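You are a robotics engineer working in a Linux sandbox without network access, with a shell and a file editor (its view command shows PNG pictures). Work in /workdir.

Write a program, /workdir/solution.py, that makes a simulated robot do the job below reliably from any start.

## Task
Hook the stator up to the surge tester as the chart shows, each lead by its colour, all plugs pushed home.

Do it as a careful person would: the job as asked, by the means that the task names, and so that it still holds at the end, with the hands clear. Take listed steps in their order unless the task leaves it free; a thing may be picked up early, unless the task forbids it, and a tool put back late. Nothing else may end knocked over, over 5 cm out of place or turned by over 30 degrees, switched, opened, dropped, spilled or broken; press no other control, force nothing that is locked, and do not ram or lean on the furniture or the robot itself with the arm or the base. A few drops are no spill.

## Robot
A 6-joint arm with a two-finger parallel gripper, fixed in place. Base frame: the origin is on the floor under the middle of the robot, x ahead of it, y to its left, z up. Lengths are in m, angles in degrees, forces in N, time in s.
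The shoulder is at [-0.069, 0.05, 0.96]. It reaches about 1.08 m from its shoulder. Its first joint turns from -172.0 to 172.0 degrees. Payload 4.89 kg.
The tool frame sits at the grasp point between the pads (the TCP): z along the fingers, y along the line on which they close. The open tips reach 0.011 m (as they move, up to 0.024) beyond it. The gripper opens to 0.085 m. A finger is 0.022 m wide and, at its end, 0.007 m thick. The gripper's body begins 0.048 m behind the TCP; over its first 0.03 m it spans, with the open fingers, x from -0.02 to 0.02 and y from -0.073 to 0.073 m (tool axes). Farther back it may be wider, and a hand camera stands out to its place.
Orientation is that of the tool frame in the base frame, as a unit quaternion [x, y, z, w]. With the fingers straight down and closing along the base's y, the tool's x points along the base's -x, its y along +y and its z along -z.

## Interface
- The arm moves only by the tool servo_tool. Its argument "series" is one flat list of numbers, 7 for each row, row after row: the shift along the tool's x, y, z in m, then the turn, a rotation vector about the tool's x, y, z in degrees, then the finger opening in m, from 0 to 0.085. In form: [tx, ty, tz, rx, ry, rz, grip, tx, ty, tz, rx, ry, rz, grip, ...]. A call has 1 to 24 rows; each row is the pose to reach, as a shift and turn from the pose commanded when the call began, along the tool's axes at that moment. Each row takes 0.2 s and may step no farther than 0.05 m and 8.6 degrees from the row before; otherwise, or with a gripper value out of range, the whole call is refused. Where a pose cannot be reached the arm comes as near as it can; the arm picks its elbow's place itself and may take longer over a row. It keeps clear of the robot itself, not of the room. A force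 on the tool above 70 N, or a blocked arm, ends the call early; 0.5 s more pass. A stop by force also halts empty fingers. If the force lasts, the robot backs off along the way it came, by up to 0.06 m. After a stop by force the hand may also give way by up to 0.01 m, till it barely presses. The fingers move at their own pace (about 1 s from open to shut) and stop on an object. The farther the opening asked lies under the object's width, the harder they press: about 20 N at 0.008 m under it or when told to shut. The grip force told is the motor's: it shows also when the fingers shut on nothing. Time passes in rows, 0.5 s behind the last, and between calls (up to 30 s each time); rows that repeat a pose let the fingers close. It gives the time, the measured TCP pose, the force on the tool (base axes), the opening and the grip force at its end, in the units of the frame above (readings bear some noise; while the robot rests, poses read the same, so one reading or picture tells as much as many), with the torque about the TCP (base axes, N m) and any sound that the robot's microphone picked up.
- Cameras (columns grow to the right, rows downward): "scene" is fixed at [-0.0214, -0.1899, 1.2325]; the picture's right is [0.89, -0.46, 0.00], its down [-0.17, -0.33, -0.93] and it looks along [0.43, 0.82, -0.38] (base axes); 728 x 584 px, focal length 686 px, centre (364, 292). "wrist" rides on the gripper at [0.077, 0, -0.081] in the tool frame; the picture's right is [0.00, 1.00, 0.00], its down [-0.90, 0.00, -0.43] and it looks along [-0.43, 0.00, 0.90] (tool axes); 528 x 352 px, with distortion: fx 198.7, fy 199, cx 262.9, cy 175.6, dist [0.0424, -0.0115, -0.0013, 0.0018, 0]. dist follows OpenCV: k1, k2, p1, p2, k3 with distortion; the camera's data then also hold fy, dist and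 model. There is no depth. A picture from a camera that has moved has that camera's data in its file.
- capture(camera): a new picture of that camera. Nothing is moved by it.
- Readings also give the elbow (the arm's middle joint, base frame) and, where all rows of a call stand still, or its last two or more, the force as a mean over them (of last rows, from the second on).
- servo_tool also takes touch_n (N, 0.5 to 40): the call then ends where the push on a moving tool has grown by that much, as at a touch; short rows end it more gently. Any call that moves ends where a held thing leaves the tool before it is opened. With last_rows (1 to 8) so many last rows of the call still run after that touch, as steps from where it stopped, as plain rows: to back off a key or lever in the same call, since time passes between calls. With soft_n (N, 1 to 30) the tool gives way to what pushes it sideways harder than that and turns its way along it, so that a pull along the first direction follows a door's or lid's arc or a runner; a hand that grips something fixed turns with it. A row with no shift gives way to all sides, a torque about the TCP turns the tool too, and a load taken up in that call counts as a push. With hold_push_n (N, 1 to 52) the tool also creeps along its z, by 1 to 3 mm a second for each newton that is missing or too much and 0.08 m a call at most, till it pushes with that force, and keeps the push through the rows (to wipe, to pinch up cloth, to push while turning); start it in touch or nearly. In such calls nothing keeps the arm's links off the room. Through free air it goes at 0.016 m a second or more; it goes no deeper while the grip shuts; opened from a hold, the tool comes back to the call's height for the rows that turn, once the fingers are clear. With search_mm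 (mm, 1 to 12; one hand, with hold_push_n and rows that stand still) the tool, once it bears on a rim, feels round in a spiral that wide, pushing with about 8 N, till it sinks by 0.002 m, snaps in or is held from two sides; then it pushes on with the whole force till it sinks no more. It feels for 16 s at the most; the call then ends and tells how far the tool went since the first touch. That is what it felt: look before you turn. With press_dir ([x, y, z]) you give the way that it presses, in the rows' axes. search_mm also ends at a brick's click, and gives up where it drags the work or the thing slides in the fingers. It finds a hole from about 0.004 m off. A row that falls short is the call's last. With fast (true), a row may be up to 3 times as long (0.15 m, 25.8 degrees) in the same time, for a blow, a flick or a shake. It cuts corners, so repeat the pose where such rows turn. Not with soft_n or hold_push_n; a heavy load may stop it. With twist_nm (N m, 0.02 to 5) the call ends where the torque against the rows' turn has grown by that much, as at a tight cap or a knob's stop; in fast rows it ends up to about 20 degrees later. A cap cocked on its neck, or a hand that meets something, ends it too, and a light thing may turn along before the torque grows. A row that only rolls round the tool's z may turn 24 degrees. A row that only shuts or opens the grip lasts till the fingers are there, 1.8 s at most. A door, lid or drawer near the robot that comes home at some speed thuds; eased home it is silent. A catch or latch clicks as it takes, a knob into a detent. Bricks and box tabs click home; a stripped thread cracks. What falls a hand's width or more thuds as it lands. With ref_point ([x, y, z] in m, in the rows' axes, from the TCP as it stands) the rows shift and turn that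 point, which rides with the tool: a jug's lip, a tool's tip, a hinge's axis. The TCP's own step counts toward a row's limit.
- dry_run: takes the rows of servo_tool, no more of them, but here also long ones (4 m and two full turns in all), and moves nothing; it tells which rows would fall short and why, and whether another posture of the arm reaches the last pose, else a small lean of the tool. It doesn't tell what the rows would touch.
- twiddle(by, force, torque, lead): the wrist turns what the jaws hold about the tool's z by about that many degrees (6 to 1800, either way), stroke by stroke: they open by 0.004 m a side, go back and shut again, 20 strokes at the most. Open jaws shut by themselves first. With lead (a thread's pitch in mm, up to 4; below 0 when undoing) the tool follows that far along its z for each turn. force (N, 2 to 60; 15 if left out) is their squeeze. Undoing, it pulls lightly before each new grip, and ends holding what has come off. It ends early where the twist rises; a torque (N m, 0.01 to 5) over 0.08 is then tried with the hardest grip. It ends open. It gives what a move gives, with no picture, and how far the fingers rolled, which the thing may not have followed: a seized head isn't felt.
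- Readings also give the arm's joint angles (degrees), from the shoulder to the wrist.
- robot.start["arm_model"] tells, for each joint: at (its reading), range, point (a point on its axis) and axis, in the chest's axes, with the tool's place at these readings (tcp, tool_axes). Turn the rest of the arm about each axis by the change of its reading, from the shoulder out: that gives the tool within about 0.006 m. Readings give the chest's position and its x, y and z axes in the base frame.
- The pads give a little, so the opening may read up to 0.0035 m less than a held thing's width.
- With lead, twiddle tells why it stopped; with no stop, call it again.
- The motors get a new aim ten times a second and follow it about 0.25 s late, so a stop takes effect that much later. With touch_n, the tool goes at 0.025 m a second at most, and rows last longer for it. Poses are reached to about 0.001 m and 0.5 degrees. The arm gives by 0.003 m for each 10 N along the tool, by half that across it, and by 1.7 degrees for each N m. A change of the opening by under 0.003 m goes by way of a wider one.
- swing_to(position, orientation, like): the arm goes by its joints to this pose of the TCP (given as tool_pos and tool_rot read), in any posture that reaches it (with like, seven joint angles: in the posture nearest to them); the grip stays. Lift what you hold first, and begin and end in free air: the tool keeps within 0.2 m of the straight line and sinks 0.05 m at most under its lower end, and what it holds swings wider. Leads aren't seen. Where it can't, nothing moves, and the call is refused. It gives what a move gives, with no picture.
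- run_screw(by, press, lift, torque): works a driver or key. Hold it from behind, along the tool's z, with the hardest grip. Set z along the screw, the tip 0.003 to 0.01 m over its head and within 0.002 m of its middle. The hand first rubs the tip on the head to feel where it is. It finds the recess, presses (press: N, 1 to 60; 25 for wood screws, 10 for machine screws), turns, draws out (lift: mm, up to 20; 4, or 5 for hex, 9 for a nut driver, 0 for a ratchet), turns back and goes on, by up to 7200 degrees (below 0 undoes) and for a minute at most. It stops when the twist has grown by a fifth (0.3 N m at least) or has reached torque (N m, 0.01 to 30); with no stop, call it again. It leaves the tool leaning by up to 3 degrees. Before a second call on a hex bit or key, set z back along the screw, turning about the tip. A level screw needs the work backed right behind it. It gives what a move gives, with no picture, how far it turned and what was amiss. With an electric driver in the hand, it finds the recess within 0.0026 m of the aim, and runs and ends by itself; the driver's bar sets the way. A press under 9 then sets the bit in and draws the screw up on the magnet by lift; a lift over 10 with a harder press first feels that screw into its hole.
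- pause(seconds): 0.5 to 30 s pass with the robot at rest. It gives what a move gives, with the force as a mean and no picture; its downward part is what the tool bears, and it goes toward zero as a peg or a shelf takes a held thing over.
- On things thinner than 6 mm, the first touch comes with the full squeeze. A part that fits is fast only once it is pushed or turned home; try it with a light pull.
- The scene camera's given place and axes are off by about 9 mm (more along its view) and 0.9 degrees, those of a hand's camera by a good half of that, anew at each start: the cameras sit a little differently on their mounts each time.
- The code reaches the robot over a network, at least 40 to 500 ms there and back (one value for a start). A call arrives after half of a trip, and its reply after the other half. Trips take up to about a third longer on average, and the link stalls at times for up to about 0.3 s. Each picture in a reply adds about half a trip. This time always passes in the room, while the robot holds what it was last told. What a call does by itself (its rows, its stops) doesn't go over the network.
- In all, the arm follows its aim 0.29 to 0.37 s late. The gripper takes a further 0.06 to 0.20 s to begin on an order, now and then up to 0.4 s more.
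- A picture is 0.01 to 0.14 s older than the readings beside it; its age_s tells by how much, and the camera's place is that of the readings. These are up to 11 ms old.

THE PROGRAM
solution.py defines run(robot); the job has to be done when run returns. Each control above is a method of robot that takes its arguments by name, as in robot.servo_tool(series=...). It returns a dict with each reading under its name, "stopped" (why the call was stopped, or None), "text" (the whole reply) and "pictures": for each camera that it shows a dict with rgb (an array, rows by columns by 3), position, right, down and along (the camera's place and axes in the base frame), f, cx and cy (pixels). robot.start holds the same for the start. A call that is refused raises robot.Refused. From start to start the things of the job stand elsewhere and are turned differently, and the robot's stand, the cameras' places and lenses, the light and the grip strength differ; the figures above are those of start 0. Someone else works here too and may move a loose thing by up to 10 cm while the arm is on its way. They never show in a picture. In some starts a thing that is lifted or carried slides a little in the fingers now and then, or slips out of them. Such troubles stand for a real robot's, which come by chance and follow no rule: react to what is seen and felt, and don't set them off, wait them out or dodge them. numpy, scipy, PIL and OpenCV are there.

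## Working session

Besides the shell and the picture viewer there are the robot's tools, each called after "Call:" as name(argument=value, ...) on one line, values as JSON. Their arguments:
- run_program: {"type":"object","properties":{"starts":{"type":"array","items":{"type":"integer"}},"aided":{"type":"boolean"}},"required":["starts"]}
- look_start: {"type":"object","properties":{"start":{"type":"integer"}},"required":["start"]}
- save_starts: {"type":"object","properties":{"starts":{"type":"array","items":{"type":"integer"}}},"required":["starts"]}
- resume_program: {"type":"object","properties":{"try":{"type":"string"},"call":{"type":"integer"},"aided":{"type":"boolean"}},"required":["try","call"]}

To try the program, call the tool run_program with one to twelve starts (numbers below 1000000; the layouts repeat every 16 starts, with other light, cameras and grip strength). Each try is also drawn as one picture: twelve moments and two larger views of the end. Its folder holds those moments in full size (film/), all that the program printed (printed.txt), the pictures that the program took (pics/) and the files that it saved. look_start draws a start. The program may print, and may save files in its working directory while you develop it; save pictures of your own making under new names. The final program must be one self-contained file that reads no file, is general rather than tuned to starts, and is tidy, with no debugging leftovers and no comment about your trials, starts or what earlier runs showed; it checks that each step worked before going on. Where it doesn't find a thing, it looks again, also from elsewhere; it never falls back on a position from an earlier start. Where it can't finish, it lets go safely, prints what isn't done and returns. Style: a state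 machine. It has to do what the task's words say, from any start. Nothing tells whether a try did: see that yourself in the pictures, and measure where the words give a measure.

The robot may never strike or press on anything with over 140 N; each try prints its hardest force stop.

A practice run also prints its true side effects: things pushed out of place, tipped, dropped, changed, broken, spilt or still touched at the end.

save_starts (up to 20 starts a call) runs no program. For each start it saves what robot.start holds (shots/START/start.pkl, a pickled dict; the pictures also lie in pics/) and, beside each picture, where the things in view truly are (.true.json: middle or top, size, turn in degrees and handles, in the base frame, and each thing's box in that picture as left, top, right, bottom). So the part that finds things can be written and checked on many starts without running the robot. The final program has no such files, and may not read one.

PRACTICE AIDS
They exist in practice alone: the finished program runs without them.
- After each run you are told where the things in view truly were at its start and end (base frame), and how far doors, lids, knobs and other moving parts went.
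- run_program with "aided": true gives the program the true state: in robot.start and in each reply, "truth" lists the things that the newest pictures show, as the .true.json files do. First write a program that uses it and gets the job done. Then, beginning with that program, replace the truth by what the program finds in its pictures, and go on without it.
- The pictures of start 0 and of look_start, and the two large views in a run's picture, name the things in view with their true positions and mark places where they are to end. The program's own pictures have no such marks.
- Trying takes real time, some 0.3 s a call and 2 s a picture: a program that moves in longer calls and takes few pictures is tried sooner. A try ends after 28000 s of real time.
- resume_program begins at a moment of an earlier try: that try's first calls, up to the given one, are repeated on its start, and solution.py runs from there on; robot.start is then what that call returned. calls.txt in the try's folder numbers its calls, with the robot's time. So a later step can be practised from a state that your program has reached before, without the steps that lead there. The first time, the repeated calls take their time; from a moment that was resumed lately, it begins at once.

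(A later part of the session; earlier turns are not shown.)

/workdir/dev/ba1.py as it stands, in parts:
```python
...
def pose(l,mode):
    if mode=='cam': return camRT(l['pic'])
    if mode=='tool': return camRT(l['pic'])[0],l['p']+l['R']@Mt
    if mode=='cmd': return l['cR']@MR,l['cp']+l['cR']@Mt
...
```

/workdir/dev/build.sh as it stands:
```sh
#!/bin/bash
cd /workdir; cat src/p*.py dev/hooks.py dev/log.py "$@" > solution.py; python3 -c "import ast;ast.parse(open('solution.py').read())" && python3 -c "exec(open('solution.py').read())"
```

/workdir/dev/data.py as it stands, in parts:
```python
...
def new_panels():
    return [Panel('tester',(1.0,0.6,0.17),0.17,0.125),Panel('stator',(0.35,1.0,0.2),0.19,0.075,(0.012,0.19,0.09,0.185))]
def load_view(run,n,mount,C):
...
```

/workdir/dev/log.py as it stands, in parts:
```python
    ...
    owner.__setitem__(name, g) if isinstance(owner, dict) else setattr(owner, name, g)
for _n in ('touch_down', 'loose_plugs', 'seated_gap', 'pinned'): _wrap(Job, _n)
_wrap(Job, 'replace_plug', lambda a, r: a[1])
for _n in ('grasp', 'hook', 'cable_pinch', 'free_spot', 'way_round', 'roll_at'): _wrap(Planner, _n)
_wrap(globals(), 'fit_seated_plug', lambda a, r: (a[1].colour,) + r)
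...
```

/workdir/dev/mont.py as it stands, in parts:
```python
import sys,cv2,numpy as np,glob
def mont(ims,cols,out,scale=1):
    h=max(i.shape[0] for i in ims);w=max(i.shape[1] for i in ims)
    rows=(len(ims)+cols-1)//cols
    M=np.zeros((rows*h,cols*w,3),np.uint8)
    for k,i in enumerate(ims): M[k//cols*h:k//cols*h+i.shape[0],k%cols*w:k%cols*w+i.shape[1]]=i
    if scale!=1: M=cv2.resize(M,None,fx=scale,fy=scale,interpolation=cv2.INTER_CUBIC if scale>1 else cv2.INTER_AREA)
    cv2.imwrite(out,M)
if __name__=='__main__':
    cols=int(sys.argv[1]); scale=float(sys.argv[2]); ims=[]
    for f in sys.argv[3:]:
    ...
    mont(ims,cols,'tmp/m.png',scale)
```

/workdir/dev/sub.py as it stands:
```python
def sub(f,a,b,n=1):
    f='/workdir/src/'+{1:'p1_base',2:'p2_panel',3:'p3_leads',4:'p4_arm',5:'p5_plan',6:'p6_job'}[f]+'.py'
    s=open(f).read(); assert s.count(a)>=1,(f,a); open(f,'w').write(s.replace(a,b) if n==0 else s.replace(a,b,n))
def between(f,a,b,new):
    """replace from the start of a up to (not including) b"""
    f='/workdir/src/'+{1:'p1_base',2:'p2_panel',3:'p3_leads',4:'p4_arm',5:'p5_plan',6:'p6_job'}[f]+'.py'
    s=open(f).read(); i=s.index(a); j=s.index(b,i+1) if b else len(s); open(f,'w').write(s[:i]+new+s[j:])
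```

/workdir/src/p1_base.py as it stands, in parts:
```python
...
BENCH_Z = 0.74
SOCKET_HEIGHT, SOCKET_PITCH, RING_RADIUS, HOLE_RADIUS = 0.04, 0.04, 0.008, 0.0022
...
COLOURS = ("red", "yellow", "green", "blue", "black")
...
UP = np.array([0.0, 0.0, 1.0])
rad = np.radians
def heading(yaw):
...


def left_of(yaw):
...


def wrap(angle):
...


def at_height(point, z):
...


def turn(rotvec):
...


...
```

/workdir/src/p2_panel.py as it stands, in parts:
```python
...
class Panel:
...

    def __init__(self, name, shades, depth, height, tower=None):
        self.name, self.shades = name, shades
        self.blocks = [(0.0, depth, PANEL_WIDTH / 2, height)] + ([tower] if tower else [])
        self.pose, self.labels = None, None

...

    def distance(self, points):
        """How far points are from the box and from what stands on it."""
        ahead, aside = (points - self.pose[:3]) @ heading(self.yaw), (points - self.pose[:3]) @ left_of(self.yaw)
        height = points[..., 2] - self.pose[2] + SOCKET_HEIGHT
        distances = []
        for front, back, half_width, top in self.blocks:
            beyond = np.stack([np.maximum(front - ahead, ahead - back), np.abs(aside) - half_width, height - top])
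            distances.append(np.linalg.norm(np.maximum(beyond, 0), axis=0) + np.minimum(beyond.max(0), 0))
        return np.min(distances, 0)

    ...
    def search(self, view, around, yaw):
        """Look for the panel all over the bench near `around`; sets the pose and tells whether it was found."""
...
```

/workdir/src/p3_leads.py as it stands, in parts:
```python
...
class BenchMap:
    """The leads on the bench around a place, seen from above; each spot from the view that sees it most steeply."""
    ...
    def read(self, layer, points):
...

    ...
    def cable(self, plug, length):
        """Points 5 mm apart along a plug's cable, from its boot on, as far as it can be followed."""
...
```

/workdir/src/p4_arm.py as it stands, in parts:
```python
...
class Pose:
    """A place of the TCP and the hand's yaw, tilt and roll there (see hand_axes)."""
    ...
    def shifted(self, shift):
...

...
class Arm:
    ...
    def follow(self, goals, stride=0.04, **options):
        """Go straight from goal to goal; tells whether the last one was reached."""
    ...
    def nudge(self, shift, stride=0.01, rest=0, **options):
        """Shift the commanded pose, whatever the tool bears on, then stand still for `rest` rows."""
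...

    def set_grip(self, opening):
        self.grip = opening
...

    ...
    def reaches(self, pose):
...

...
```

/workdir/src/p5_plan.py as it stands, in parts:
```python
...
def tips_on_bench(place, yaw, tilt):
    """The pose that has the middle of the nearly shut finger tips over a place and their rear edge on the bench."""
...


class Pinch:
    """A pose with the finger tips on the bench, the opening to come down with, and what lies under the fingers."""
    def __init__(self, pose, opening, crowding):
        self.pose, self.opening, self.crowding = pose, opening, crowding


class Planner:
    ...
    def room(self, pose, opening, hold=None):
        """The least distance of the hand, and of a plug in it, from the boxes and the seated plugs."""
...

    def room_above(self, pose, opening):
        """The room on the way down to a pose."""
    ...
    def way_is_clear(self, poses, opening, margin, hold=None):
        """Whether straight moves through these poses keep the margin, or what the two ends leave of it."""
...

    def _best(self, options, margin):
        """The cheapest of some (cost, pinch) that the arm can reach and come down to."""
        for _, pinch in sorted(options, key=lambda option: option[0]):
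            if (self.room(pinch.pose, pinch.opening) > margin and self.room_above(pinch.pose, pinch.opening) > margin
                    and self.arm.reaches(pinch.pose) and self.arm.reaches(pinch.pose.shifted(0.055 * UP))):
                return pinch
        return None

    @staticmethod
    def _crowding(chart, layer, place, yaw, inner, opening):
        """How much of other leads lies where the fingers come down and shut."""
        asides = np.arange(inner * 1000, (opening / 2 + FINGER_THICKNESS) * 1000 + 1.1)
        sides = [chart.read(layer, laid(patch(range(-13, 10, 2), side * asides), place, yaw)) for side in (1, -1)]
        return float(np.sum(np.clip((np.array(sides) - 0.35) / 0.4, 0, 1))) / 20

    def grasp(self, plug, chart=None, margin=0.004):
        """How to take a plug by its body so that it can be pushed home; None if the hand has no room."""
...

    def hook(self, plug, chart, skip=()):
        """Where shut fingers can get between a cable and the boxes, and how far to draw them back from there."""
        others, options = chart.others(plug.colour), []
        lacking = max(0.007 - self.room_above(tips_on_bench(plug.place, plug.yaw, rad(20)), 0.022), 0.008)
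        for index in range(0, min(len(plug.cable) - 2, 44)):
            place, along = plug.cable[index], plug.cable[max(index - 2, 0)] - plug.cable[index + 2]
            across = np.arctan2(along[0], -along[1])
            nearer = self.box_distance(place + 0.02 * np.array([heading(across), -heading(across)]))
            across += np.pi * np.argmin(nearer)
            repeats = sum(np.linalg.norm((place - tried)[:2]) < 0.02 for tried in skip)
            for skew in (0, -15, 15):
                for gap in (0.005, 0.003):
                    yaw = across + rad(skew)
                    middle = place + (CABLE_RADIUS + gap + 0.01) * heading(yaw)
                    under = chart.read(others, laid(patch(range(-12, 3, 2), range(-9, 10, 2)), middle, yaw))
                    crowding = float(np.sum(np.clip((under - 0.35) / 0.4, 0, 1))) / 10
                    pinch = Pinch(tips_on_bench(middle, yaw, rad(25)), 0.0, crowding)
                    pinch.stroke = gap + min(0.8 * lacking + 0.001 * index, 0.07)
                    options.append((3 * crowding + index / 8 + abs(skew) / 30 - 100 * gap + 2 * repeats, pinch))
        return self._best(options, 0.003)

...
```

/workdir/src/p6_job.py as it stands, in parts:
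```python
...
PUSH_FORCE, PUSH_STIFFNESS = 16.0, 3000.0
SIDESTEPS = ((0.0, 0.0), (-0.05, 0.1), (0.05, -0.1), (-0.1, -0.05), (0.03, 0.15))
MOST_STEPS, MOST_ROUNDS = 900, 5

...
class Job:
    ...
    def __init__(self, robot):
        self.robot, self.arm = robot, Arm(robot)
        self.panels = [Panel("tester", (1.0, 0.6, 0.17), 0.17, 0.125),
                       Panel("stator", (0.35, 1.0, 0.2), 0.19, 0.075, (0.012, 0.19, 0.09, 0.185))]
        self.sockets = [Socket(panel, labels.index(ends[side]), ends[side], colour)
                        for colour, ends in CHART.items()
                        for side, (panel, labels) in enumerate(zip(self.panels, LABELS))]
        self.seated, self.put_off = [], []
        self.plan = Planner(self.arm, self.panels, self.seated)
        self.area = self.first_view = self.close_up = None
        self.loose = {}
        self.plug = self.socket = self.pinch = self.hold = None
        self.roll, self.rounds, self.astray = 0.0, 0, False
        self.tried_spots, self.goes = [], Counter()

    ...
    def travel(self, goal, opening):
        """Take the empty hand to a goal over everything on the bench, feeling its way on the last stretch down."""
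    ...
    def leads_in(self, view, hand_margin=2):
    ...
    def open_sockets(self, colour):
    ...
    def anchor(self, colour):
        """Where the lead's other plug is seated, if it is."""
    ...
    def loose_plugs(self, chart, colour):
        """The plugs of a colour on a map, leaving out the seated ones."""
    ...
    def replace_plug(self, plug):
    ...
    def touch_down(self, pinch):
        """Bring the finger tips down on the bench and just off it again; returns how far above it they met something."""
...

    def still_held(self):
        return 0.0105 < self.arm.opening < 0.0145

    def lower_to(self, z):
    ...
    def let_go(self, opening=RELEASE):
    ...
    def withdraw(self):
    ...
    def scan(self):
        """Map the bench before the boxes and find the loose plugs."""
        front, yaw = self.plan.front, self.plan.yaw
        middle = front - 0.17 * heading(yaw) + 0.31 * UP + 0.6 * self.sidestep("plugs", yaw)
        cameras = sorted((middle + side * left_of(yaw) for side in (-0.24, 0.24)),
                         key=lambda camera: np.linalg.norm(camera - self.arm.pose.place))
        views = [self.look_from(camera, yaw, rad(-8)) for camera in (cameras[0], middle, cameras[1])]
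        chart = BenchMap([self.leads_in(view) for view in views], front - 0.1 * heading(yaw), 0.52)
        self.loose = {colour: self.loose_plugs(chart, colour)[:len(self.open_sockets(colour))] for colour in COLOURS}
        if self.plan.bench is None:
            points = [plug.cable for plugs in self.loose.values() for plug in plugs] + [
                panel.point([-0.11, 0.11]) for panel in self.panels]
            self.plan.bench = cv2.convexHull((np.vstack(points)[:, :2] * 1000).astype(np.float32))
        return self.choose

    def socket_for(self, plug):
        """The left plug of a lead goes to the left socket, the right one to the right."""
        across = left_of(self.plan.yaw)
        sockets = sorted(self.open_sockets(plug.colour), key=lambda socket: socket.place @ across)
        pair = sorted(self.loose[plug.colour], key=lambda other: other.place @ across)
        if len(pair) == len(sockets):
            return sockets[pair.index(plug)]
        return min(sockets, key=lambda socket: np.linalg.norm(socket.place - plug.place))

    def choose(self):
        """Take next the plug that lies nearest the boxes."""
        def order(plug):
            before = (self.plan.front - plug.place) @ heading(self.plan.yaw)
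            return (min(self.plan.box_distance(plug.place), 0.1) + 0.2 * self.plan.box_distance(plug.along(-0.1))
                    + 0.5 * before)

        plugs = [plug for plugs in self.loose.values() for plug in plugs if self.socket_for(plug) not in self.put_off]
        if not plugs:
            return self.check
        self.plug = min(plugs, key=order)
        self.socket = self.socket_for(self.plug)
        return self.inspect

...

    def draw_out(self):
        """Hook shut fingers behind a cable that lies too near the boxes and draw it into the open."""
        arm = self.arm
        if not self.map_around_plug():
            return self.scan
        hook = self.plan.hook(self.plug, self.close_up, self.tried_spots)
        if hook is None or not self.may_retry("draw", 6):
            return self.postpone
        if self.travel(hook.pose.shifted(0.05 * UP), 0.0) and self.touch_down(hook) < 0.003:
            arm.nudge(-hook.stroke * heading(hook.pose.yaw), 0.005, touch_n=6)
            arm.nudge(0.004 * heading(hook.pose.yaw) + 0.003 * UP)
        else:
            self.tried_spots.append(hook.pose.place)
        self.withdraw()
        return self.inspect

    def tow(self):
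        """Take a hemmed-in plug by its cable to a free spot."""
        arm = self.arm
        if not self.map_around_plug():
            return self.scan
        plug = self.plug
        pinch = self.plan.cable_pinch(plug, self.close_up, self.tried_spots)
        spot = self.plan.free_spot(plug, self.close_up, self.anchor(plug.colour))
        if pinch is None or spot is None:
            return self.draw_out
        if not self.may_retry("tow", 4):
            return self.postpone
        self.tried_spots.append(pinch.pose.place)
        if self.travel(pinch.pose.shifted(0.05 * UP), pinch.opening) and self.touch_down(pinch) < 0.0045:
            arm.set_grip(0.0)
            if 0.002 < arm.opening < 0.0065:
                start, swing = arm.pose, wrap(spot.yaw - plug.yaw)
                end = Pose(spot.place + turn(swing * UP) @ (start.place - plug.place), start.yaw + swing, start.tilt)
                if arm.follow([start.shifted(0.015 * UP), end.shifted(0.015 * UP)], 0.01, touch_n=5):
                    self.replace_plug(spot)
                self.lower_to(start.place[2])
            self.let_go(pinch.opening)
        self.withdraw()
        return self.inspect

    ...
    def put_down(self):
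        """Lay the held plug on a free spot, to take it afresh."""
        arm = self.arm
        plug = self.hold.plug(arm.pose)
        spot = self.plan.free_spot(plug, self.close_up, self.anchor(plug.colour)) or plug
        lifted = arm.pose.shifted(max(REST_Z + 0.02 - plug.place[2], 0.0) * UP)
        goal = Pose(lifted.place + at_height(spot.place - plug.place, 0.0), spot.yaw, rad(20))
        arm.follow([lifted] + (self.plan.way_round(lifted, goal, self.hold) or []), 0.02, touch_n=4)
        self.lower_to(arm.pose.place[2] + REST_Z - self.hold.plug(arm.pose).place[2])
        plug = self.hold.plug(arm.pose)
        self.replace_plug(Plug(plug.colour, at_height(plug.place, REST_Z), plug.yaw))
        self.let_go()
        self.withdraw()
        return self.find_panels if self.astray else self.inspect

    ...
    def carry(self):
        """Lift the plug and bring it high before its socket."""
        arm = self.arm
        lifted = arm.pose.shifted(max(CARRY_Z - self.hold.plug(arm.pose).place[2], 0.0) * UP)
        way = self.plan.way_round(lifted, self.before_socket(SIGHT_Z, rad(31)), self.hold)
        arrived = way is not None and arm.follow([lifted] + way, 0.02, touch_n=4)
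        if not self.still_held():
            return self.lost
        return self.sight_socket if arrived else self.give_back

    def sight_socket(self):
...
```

```bash
cd /workdir && PYTHONPATH=dev python3 - <<'E'
from sub import *
sub(2,'''    def distance(self, points):
        """How far points are from the box and from what stands on it."""
        ahead, aside = (points - self.pose[:3]) @ heading(self.yaw), (points - self.pose[:3]) @ left_of(self.yaw)
''','''    def local(self, points):
        """How far points lie behind the face and to the left of its middle."""
        return (points - self.pose[:3]) @ heading(self.yaw), (points - self.pose[:3]) @ left_of(self.yaw)

    def is_raised(self):
        """Whether the box stands on something."""
        return self.pose[2] > BENCH_Z + SOCKET_HEIGHT + 0.001

    def distance(self, points):
        """How far points are from the box and from what stands on it."""
        ahead, aside = self.local(points)
''')
sub(5,'''    def hook(self, plug''','''    def peel(self, plug, panel, chart, skip=()):
        """How to pinch a cable near where it runs under a box, and the way that peels it out from there."""
        others, options = chart.others(plug.colour), []
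        inward = -np.sign(panel.local(plug.cable[-1])[1] + 0.5 * panel.local(plug.place)[1]) * left_of(panel.yaw)
        for index in range(max(len(plug.cable) - 22, 2), len(plug.cable) - 4):
            place, along = plug.cable[index], plug.cable[index - 2] - plug.cable[index + 2]
            repeats = sum(np.linalg.norm((place - tried)[:2]) < 0.012 for tried in skip)
            for skew, reverse in product((0, -25, 25, -50, 50), (0, np.pi)):
                yaw = np.arctan2(along[1], along[0]) + rad(skew) + reverse
                opening = 0.015 + 0.022 * np.tan(rad(abs(skew)))
                crowding = self._crowding(chart, others, place, yaw, 0.004, opening)
                for tilt in (0, 12, 24):
                    cost = (3 * crowding + min(index / 6, 1 + (len(plug.cable) - index) / 20) + abs(skew) / 50
                            + tilt / 40 + 2 * repeats - np.cos(yaw - panel.yaw))
                    options.append((cost, Pinch(tips_on_bench(place, yaw, rad(tilt)), opening, crowding)))

        def has_way(pinch):
            start = pinch.pose.shifted(0.012 * UP)
            clear = start.shifted(-max(panel.local(start.place)[0] + 0.07, 0.0) * heading(panel.yaw))
            end = clear.shifted(-max(panel.local(clear.place)[0] + 0.15, 0.0) * heading(panel.yaw) + 0.17 * inward)
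            pinch.way = [start, clear, end]
            return self.way_is_clear(pinch.way, 0.003, 0.008) and all(map(self.arm.reaches, pinch.way))

        return self._best(options, 0.005, has_way)

    def hook(self, plug''')
between(5,'    def _best','    @staticmethod','''    def _best(self, options, margin, suits=lambda pinch: True):
        """The cheapest of some (cost, pinch) that suits and that the arm can reach and come down to."""
        for _, pinch in sorted(options, key=lambda option: option[0]):
            if (self.room(pinch.pose, pinch.opening) > margin and self.room_above(pinch.pose, pinch.opening) > margin
                    and self.arm.reaches(pinch.pose) and self.arm.reaches(pinch.pose.shifted(0.055 * UP))
                    and suits(pinch)):
                return pinch
        return None

''')
sub(5,'''        self.pose, self.opening, self.crowding = pose, opening, crowding
''','''        self.pose, self.opening, self.crowding = pose, opening, crowding
        self.stroke, self.way = 0.0, []
''')
sub(6,'''        chart = BenchMap([self.leads_in(view) for view in views], front - 0.1 * heading(yaw), 0.52)
        self.loose = {colour: self.loose_plugs(chart, colour)[:len(self.open_sockets(colour))] for colour in COLOURS}
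''','''        self.overview = BenchMap([self.leads_in(view) for view in views], front - 0.1 * heading(yaw), 0.52)
        self.loose = {colour: self.loose_plugs(self.overview, colour)[:len(self.open_sockets(colour))]
                      for colour in COLOURS}
''')
sub(6,'''            self.plan.bench = cv2.convexHull((np.vstack(points)[:, :2] * 1000).astype(np.float32))
        return self.choose
''','''            self.plan.bench = cv2.convexHull((np.vstack(points)[:, :2] * 1000).astype(np.float32))
        return self.free_lead if self.pinned() and self.goes["peel"] < MOST_PEELS else self.choose

    def pinned(self):
        """The (plug, panel) whose cable runs under that box, the deepest first."""
        found = [(plug, panel) for colour, plugs in self.loose.items() for plug in plugs for panel in self.panels
                 if len(plug.cable) < 85 and panel.distance(plug.cable[-1]) < 0.011
                 and (panel.is_raised() or colour in self.snagged)
                 and (self.anchor(colour) is None or np.linalg.norm(plug.cable[-1] - self.anchor(colour)) > 0.08)]
        return sorted(found, key=lambda entry: 0.0001 * len(entry[0].cable) - entry[1].local(entry[0].cable[-1])[0])
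''')
sub(6,'self.area = self.first_view = self.close_up = None','self.area = self.first_view = self.overview = self.close_up = None')
sub(6,'self.seated, self.put_off = [], []','self.seated, self.put_off, self.snagged = [], [], set()')
sub(6,'MOST_STEPS, MOST_ROUNDS = 900, 5','MOST_STEPS, MOST_ROUNDS, MOST_PEELS = 900, 5, 8')
sub(6,'''    def draw_out(self):''','''    def free_lead(self):
        """Peel a lead out from under a box that stands on it."""
        arm = self.arm
        self.goes["peel"] += 1
        for plug, panel in self.pinned():
            pinch = self.plan.peel(plug, panel, self.overview, self.tried_spots)
            if pinch:
                break
        else:
            return self.choose
        self.tried_spots.append(pinch.pose.place)
        if self.pinch_cable(pinch):
            start, clear, end = pinch.way
            arm.nudge(at_height(np.zeros(2), start.place[2] - arm.pose.place[2]))
            if self.haul(clear.place, panel.most_pull):
                self.haul(end.place, panel.most_pull)
            arm.follow([clear], 0.02, touch_n=6)
            self.lower_to(pinch.pose.place[2] + 0.002)
        self.let_go(pinch.opening)
        self.withdraw()
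        self.snagged.discard(plug.colour)
        return self.find_panels

    def draw_out(self):''')
sub(6,'''    def still_held(self):''','''    def pinch_cable(self, pinch):
        """Come down around a cable and shut the fingers; tells whether they have it."""
        if not self.travel(pinch.pose.shifted(0.05 * UP), pinch.opening) or self.touch_down(pinch) > 0.0045:
            return False
        self.arm.set_grip(0.0)
        return 0.002 < self.arm.opening < 0.0095

    def haul(self, goal, most):
        """Pull a pinched cable to a place, swinging round where it is taut; tells whether the hand got there."""
        arm = self.arm
        for _ in range(45):
            way, pull = at_height(goal - arm.pose.place, 0.0), at_height(arm.force, 0.0)
            distance, tension = np.linalg.norm(way), np.linalg.norm(pull)
            if distance < 0.012 or arm.opening < 0.002:
                break
            step = way / distance * min(distance, 0.04 if tension < 5 else 0.01)
            if tension >= 5:
                outward = -pull / tension
                step -= outward * max(step @ outward - (most - tension) / PUSH_STIFFNESS, 0.0)
                if np.linalg.norm(step) < 0.0015:
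                    return False
            arm.nudge(step, 0.005, touch_n=max(min(most - tension + 4, 14), 4))
        return distance < 0.012

    def still_held(self):''')
sub(6,'''        if self.travel(pinch.pose.shifted(0.05 * UP), pinch.opening) and self.touch_down(pinch) < 0.0045:
            arm.set_grip(0.0)
            if 0.002 < arm.opening < 0.0065:
                start, swing = arm.pose, wrap(spot.yaw - plug.yaw)
                end = Pose(spot.place + turn(swing * UP) @ (start.place - plug.place), start.yaw + swing, start.tilt)
                if arm.follow([start.shifted(0.015 * UP), end.shifted(0.015 * UP)], 0.01, touch_n=5):
                    self.replace_plug(spot)
                self.lower_to(start.place[2])
            self.let_go(pinch.opening)
''','''        if self.pinch_cable(pinch):
            start, swing = arm.pose, wrap(spot.yaw - plug.yaw)
            end = Pose(spot.place + turn(swing * UP) @ (start.place - plug.place), start.yaw + swing, start.tilt)
            if arm.follow([start.shifted(0.015 * UP), end.shifted(0.015 * UP)], 0.01, touch_n=5):
                self.replace_plug(spot)
            self.lower_to(start.place[2])
        self.let_go(pinch.opening)
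''')
sub(2,'''    def __init__(self, name, shades, depth, height, tower=None):
        self.name, self.shades = name, shades''','''    def __init__(self, name, shades, most_pull, depth, height, tower=None):
        self.name, self.shades, self.most_pull = name, shades, most_pull''')
sub(6,'(1.0, 0.6, 0.17), 0.17','(1.0, 0.6, 0.17), 25.0, 0.17')
sub(6,'(0.35, 1.0, 0.2), 0.19','(0.35, 1.0, 0.2), 45.0, 0.19')
sub(6,'''        return self.sight_socket if arrived else self.give_back
''','''        if not arrived:
            self.snagged.add(self.plug.colour)
        return self.sight_socket if arrived else self.give_back
''')
sub(6,'return self.find_panels if self.astray else self.inspect','return self.find_panels if self.astray or self.plug.colour in self.snagged else self.inspect')
sub(6,'''        self.plug = min(plugs, key=order)
''','''        self.snagged.clear()
        self.plug = min(plugs, key=order)
''')
s=open('/workdir/dev/data.py').read().replace("(1.0,0.6,0.17),0.17","(1.0,0.6,0.17),25,0.17").replace("(0.35,1.0,0.2),0.19","(0.35,1.0,0.2),45,0.19"); open('/workdir/dev/data.py','w').write(s)
s=open('/workdir/dev/log.py').read().replace("'roll_at')","'roll_at', 'peel')").replace("'seated_gap', 'pinned'","'haul'"); open('/workdir/dev/log.py','w').write(s)
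E
cat > dev/e6.py <<'E'
class Exp(Job):
    def choose(self): return self.finish
_JOB = Exp
E
dev/build.sh dev/e6.py; python3 -c "import solution"
```

```text
(no output)
```

Call:
run_program(starts=[17,34,42,43])

```text
start 17: the program ran to its end; ended at 446 s after 263 calls; force stops 0; side effects: none; picture: runs/018_start17/film.png
truly, at the start (base frame, m): red test lead middle [0.312, -0.536, 0.743]; red test plug middle [0.494, -0.353, 0.746], turned -42.0 degrees; red test plug middle [0.129, -0.718, 0.746], turned -40.0 degrees; yellow test lead middle [0.327, -0.688, 0.743]; yellow test plug middle [0.468, -0.472, 0.746], turned -39.0 degrees; yellow test plug middle [0.195, -0.91, 0.746], turned 148.0 degrees; blue test lead middle [0.264, -0.526, 0.743]; blue test plug middle [0.439, -0.337, 0.746], turned -41.0 degrees; blue test plug middle [0.087, -0.714, 0.746], turned 128.0 degrees; black test lead middle [0.387, -0.695, 0.743]; black test plug middle [0.521, -0.474, 0.746], turned -29.0 degrees; black test plug middle [0.253, -0.915, 0.746], turned 0.0 degrees; green test lead middle [0.361, -0.534, 0.743]; green test plug middle [0.541, -0.349, 0.746], turned -42.0 degrees; green test plug middle [0.18, -0.718, 0.746], turned 123.0 degrees
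truly, at the end (base frame, m): red test lead middle [0.312, -0.536, 0.743]; red test plug middle [0.494, -0.353, 0.746], turned -42.0 degrees; red test plug middle [0.129, -0.718, 0.746], turned -39.0 degrees; yellow test lead middle [0.3, -0.666, 0.743]; yellow test plug middle [0.447, -0.464, 0.747], turned -27.0 degrees; yellow test plug middle [0.121, -0.837, 0.747], turned 148.0 degrees; blue test lead middle [0.264, -0.526, 0.743]; blue test plug middle [0.439, -0.337, 0.746], turned -41.0 degrees; blue test plug middle [0.087, -0.714, 0.746], turned 128.0 degrees; black test lead middle [0.367, -0.686, 0.743]; black test plug middle [0.479, -0.455, 0.747], turned -35.0 degrees; black test plug middle [0.253, -0.915, 0.747], turned 47.0 degrees; green test lead middle [0.361, -0.533, 0.743]; green test plug middle [0.541, -0.349, 0.747], turned -41.0 degrees; green test plug middle [0.18, -0.718, 0.747], turned -20.0 degrees; surge tester middle [0.592, -0.617, 0.803], turned -135.0 degrees
Not done: red plug in A, red plug in U, yellow plug in B, yellow plug in V, blue plug in C, blue plug in W, black plug in SENSE, black plug in TH, green plug in EARTH, green plug in FRAME
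0 seated; {'scan': 9, 'free_lead': 8} pushes 0 last finish

start 34: the program ran to its end; ended at 133 s after 79 calls; force stops 0; side effects: none; picture: runs/018_start34/film.png
truly, at the start (base frame, m): red test lead middle [0.306, 0.515, 0.743]; red test plug middle [0.297, 0.769, 0.746], turned 18.0 degrees; red test plug middle [0.305, 0.259, 0.746], turned 6.0 degrees; yellow test lead middle [0.367, 0.51, 0.743]; yellow test plug middle [0.367, 0.768, 0.746], turned 2.0 degrees; yellow test plug middle [0.367, 0.252, 0.746], turned 177.0 degrees; blue test lead middle [0.243, 0.463, 0.743]; blue test plug middle [0.245, 0.721, 0.746], turned 2.0 degrees; blue test plug middle [0.24, 0.205, 0.746], turned 156.0 degrees; black test lead middle [0.428, 0.465, 0.743]; black test plug middle [0.428, 0.722, 0.746], turned -4.0 degrees; black test plug middle [0.442, 0.209, 0.746], turned -178.0 degrees; green test lead middle [0.265, 0.593, 0.743]; green test plug middle [0.257, 0.85, 0.746], turned 6.0 degrees; green test plug middle [0.311, 0.347, 0.746], turned -153.0 degrees
truly, at the end (base frame, m): red test lead middle [0.306, 0.515, 0.743]; red test plug middle [0.297, 0.769, 0.746], turned 18.0 degrees; red test plug middle [0.305, 0.259, 0.746], turned 6.0 degrees; yellow test lead middle [0.366, 0.511, 0.743]; yellow test plug middle [0.367, 0.768, 0.747], turned 156.0 degrees; yellow test plug middle [0.367, 0.252, 0.747], turned 19.0 degrees; blue test lead middle [0.243, 0.463, 0.743]; blue test plug middle [0.245, 0.721, 0.746], turned 2.0 degrees; blue test plug middle [0.24, 0.205, 0.746], turned 156.0 degrees; black test lead middle [0.408, 0.458, 0.743]; black test plug middle [0.412, 0.706, 0.747], turned -14.0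 degrees; black test plug middle [0.442, 0.209, 0.747], turned -179.0 degrees; green test lead middle [0.265, 0.593, 0.743]; green test plug middle [0.257, 0.85, 0.746], turned 6.0 degrees; green test plug middle [0.311, 0.347, 0.746], turned -153.0 degrees; surge tester middle [0.561, 0.637, 0.803], turned -87.0 degrees
Not done: red plug in A, red plug in U, yellow plug in B, yellow plug in V, blue plug in C, blue plug in W, black plug in SENSE, black plug in TH, green plug in EARTH, green plug in FRAME
0 seated; {'scan': 2, 'free_lead': 1} pushes 0 last finish

start 42: the program ran to its end; ended at 246 s after 139 calls; force stops 0; side effects: none; picture: runs/018_start42/film.png
truly, at the start (base frame, m): red test lead middle [0.344, 0.528, 0.743]; red test plug middle [0.343, 0.786, 0.746], turned 3.0 degrees; red test plug middle [0.343, 0.27, 0.746], turned 6.0 degrees; yellow test lead middle [0.495, 0.394, 0.744]; yellow test plug middle [0.488, 0.636, 0.746], turned -22.0 degrees; yellow test plug middle [0.564, 0.152, 0.746], turned 16.0 degrees; blue test lead middle [0.43, 0.618, 0.743]; blue test plug middle [0.433, 0.874, 0.746], turned 2.0 degrees; blue test plug middle [0.426, 0.364, 0.747], turned -24.0 degrees; black test lead middle [0.413, 0.485, 0.744]; black test plug middle [0.419, 0.74, 0.746], turned 178.0 degrees; black test plug middle [0.417, 0.229, 0.746], turned -1.0 degrees; green test lead middle [0.382, 0.495, 0.743]; green test plug middle [0.377, 0.753, 0.746], turned 3.0 degrees; green test plug middle [0.385, 0.237, 0.746], turned 166.0 degrees; surge tester middle [0.601, 0.623, 0.803], turned -89.0 degrees
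truly, at the end (base frame, m): red test lead middle [0.344, 0.528, 0.743]; red test plug middle [0.343, 0.27, 0.746], turned 6.0 degrees; yellow test lead middle [0.454, 0.396, 0.746]; yellow test plug middle [0.483, 0.626, 0.747], turned 166.0 degrees; yellow test plug middle [0.446, 0.219, 0.749], turned 49.0 degrees; blue test lead middle [0.436, 0.68, 0.743]; blue test plug middle [0.427, 0.424, 0.747], turned 1.0 degrees; black test lead middle [0.419, 0.475, 0.744]; black test plug middle [0.404, 0.217, 0.747], turned -5.0 degrees; green test lead middle [0.377, 0.495, 0.743]; green test plug middle [0.382, 0.238, 0.746], turned -176.0 degrees; small rotor middle [0.46, 0.075, 0.807], turned -90.0 degrees; stator frame middle [0.565, 0.075, 0.77], turned -90.0 degrees; fan cowl middle [0.37, 0.02, 0.755], turned -90.0 degrees; stator contact block middle [0.602, 0.357, 0.831], turned -99.0 degrees; wave washer middle [0.465, -0.025, 0.757], turned -90.0 degrees
Not done: red plug in A, red plug in U, yellow plug in B, yellow plug in V, blue plug in C, blue plug in W, black plug in SENSE, black plug in TH, green plug in EARTH, green plug in FRAME
0 seated; {'scan': 3, 'free_lead': 2} pushes 0 last finish

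start 43: the program ran to its end; ended at 338 s after 181 calls; force stops 0; side effects: none; picture: runs/018_start43/film.png
truly, at the start (base frame, m): red test lead middle [0.354, 0.539, 0.744]; red test plug middle [0.424, 0.778, 0.746], turned -33.0 degrees; red test plug middle [0.348, 0.284, 0.746], turned 179.0 degrees; yellow test lead middle [0.49, 0.626, 0.743]; yellow test plug middle [0.502, 0.882, 0.746], turned 178.0 degrees; yellow test plug middle [0.492, 0.369, 0.746], turned 1.0 degrees; blue test lead middle [0.326, 0.644, 0.744]; blue test plug middle [0.344, 0.898, 0.746], turned -180.0 degrees; blue test plug middle [0.323, 0.387, 0.746], turned -5.0 degrees; black test lead middle [0.461, 0.526, 0.743]; black test plug middle [0.448, 0.784, 0.746], turned 8.0 degrees; black test plug middle [0.49, 0.271, 0.746], turned -172.0 degrees; green test lead middle [0.35, 0.605, 0.743]; green test plug middle [0.308, 0.86, 0.746], turned 7.0 degrees; green test plug middle [0.392, 0.351, 0.746], turned 176.0 degrees
truly, at the end (base frame, m): red test lead middle [0.354, 0.539, 0.744]; red test plug middle [0.424, 0.778, 0.746], turned -33.0 degrees; red test plug middle [0.348, 0.284, 0.746], turned 179.0 degrees; yellow test lead middle [0.495, 0.635, 0.743]; yellow test plug middle [0.502, 0.882, 0.747], turned 177.0 degrees; yellow test plug middle [0.494, 0.383, 0.747], turned 1.0 degrees; blue test lead middle [0.326, 0.644, 0.744]; blue test plug middle [0.344, 0.898, 0.746], turned -180.0 degrees; blue test plug middle [0.323, 0.387, 0.746], turned -5.0 degrees; black test lead middle [0.464, 0.526, 0.743]; black test plug middle [0.453, 0.781, 0.747], turned 3.0 degrees; black test plug middle [0.488, 0.272, 0.747],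 turned 175.0 degrees; green test lead middle [0.35, 0.605, 0.743]; green test plug middle [0.308, 0.86, 0.746], turned 7.0 degrees; green test plug middle [0.392, 0.351, 0.746], turned 176.0 degrees; small rotor middle [0.46, 0.125, 0.807], turned -90.0 degrees
Not done: red plug in A, red plug in U, yellow plug in B, yellow plug in V, blue plug in C, blue plug in W, black plug in SENSE, black plug in TH, green plug in EARTH, green plug in FRAME
0 seated; {'scan': 9, 'free_lead': 8} pushes 0 last finish
```

```bash
cd /workdir; cat > dev/peel.py <<'E'
import sys,re,numpy as np
for run in sys.argv[1:]:
    on=False; out=[]
    for l in open(f'/workdir/runs/{run}/trace.txt'):
        if l.startswith('# ====='):
            on='free_lead' in l
            if on: out.append('\n  ')
        elif 'fit ->' in l: out.append('%s z%.1f'%(l.split('[')[1][:3],float(l.split(',')[5])*1000-780))
        elif on and l.startswith('#'): out.append(l[2:].strip().replace(' -> ',':').replace(', ',','))
        elif on and 'touch_n' in l and ' g0.' not in l:
            F=eval(re.search(r'F(\[.*?\])',l).group(1)); out.append('%.0f/%.0f'%(np.linalg.norm(F),float(re.search(r' w([\d.-]+)',l).group(1))*1000))
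    print(run,' '.join(out)[:1500])
E
python3 dev/peel.py 018_start17 018_start34 018_start42 018_start43
```

```text
018_start17 tes z0.9 sta z10.5 
   peel:pinch P[0.4842,-0.5335,0.7662] y273 t12 w25 cr0.00 touch_down:-0.001 3/3 4/3 5/3 4/3 4/3 6/3 6/3 7/3 6/3 5/3 5/3 6/3 5/3 5/3 6/3 6/3 6/3 6/3 5/3 6/3 5/3 6/3 6/3 6/3 5/3 5/3 6/3 6/3 7/3 6/3 6/3 6/3 5/3 6/3 5/3 6/3 6/3 6/3 6/3 7/3 6/3 5/3 7/3 5/3 6/3 haul:False 3/3 2/3 tes z0.6 sta z4.8 
   peel:pinch P[0.213,-0.8844,0.7645] y-124 t0 w15 cr0.04 tes z0.5 sta z4.6 
   peel:pinch P[0.2733,-0.8846,0.7645] y-71 t0 w41 cr0.00 touch_down:0.0078 tes z0.2 sta z4.4 
   peel:pinch P[0.2799,-0.8713,0.7645] y66 t0 w15 cr0.00 tes z0.5 sta z4.5 
   peel:pinch P[0.4284,-0.5596,0.7645] y247 t0 w15 cr0.00 touch_down:-0.0005 3/3 4/3 3/3 5/3 5/3 5/3 6/3 7/3 5/3 5/3 7/3 6/3 7/3 6/3 6/3 6/3 6/3 6/3 7/3 5/3 6/3 7/3 6/3 6/3 6/3 5/3 5/3 3/3 5/3 6/3 6/3 6/3 6/3 6/3 7/3 7/3 6/3 6/3 7/3 7/3 5/3 4/3 5/3 6/3 6/3 haul:False 2/3 1/3 tes z0.4 sta z4.6 
   peel:pinch P[0.2869,-0.8466,0.7662] y44 t12 w25 cr0.00 tes z0.8 sta z4.3 
   peel:pinch P[0.22,-0.8699,0.7645] y-116 t0 w15 cr0.03 touch_down:-0.0006 1/3 2/3 1/3 haul:True 1/3 1/3 1/3 1/3 0/3 haul:True 1/3 1/3 tes z0.5 sta z4.4 
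   peel:pinch P[0.2739,-0.885,0.7645] y-72 t0 w41 cr0.00 touch_down:0.0091 tes z0.6 sta z4.5
018_start34 tes z-4.6 sta z0.5 
   peel:None peel:pinch P[0.4109,0.5044,0.7645] y275 t0 w15 cr0.00 touch_down:-0.0001 4/3 4/3 2/3 7/3 8/3 7/3 6/3 5/3 6/3 6/3 4/3 5/3 4/3 5/3 6/3 5/3 7/3 5/3 6/3 5/3 3/2 2/2 6/2 4/2 4/2 4/2 6/2 4/2 6/2 6/2 5/2 haul:False 4/2 4/2 tes z-0.5 sta z1.4
018_start42 tes z5.4 sta z8.1 
   peel:pinch P[0.5533,0.187,0.7645] y-50 t0 w25 cr0.02 touch_down:-0.0001 1/6 1/6 3/6 1/6 3/6 4/6 7/6 3/6 3/6 6/6 4/6 3/6 5/6 4/6 4/6 1/6 7/6 5/6 5/6 4/6 5/6 7/6 7/6 6/6 6/6 4/6 3/6 5/6 6/6 6/6 5/6 5/6 8/6 6/6 6/6 9/6 5/6 7/6 7/6 6/6 7/6 7/6 7/6 6/6 7/6 haul:False 3/6 1/6 tes z-0.2 sta z2.2 
   peel:pinch P[0.4604,0.2737,0.7662] y11 t12 w25 cr0.02 touch_down:-0.0002 2/3 5/3 2/3 4/3 2/3 5/3 8/3 7/3 4/3 3/3 2/3 5/3 2/3 3/3 4/3 3/3 4/3 haul:True 1/3 11/3 10/3 13/3 13/3 14/3 16/3 16/3 18/3 0/3 1/2 haul:True 1/2 1/3 tes z-0.1 sta z-1.0
018_start43 tes z4.4 sta z-0.6 
   peel:None peel:pinch P[0.4701,0.6265,0.7669] y-26 t24 w41 cr0.00 touch_down:0.0003 tes z2.4 sta z-0.8 
   peel:None peel:pinch P[0.4745,0.6408,0.7669] y-14 t24 w41 cr0.00 touch_down:0.0015 tes z2.5 sta z-0.4 
   peel:None peel:pinch P[0.4682,0.6822,0.7669] y30 t24 w41 cr0.52 touch_down:0.0013 tes z2.5 sta z-0.2 
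   peel:None peel:pinch P[0.4671,0.6894,0.7669] y25 t24 w41 cr0.37 touch_down:0.0011 tes z2.7 sta z-0.6 
   peel:None peel:pinch P[0.4676,0.6886,0.7669] y24 t24 w41 cr0.08 touch_down:0.001 tes z2.3 sta z-0.4 
   peel:None peel:pinch P[0.4649,0.6728,0.7669] y-14 t24 w41 cr0.81 touch_down:0.0009 tes z2.4 sta z-0.4 
   peel:None peel:pinch P[0.4662,0.6674,0.7669] y-13 t24 w41 cr0.00 touch_down:0.0012 tes z2.5 sta z-0.3 
   peel:pinch P[0.4704,0.6611,0.7669] y-5 t24 w41 cr0.00 touch_down:-0.0005 tes z2.9 sta z-0.1
```

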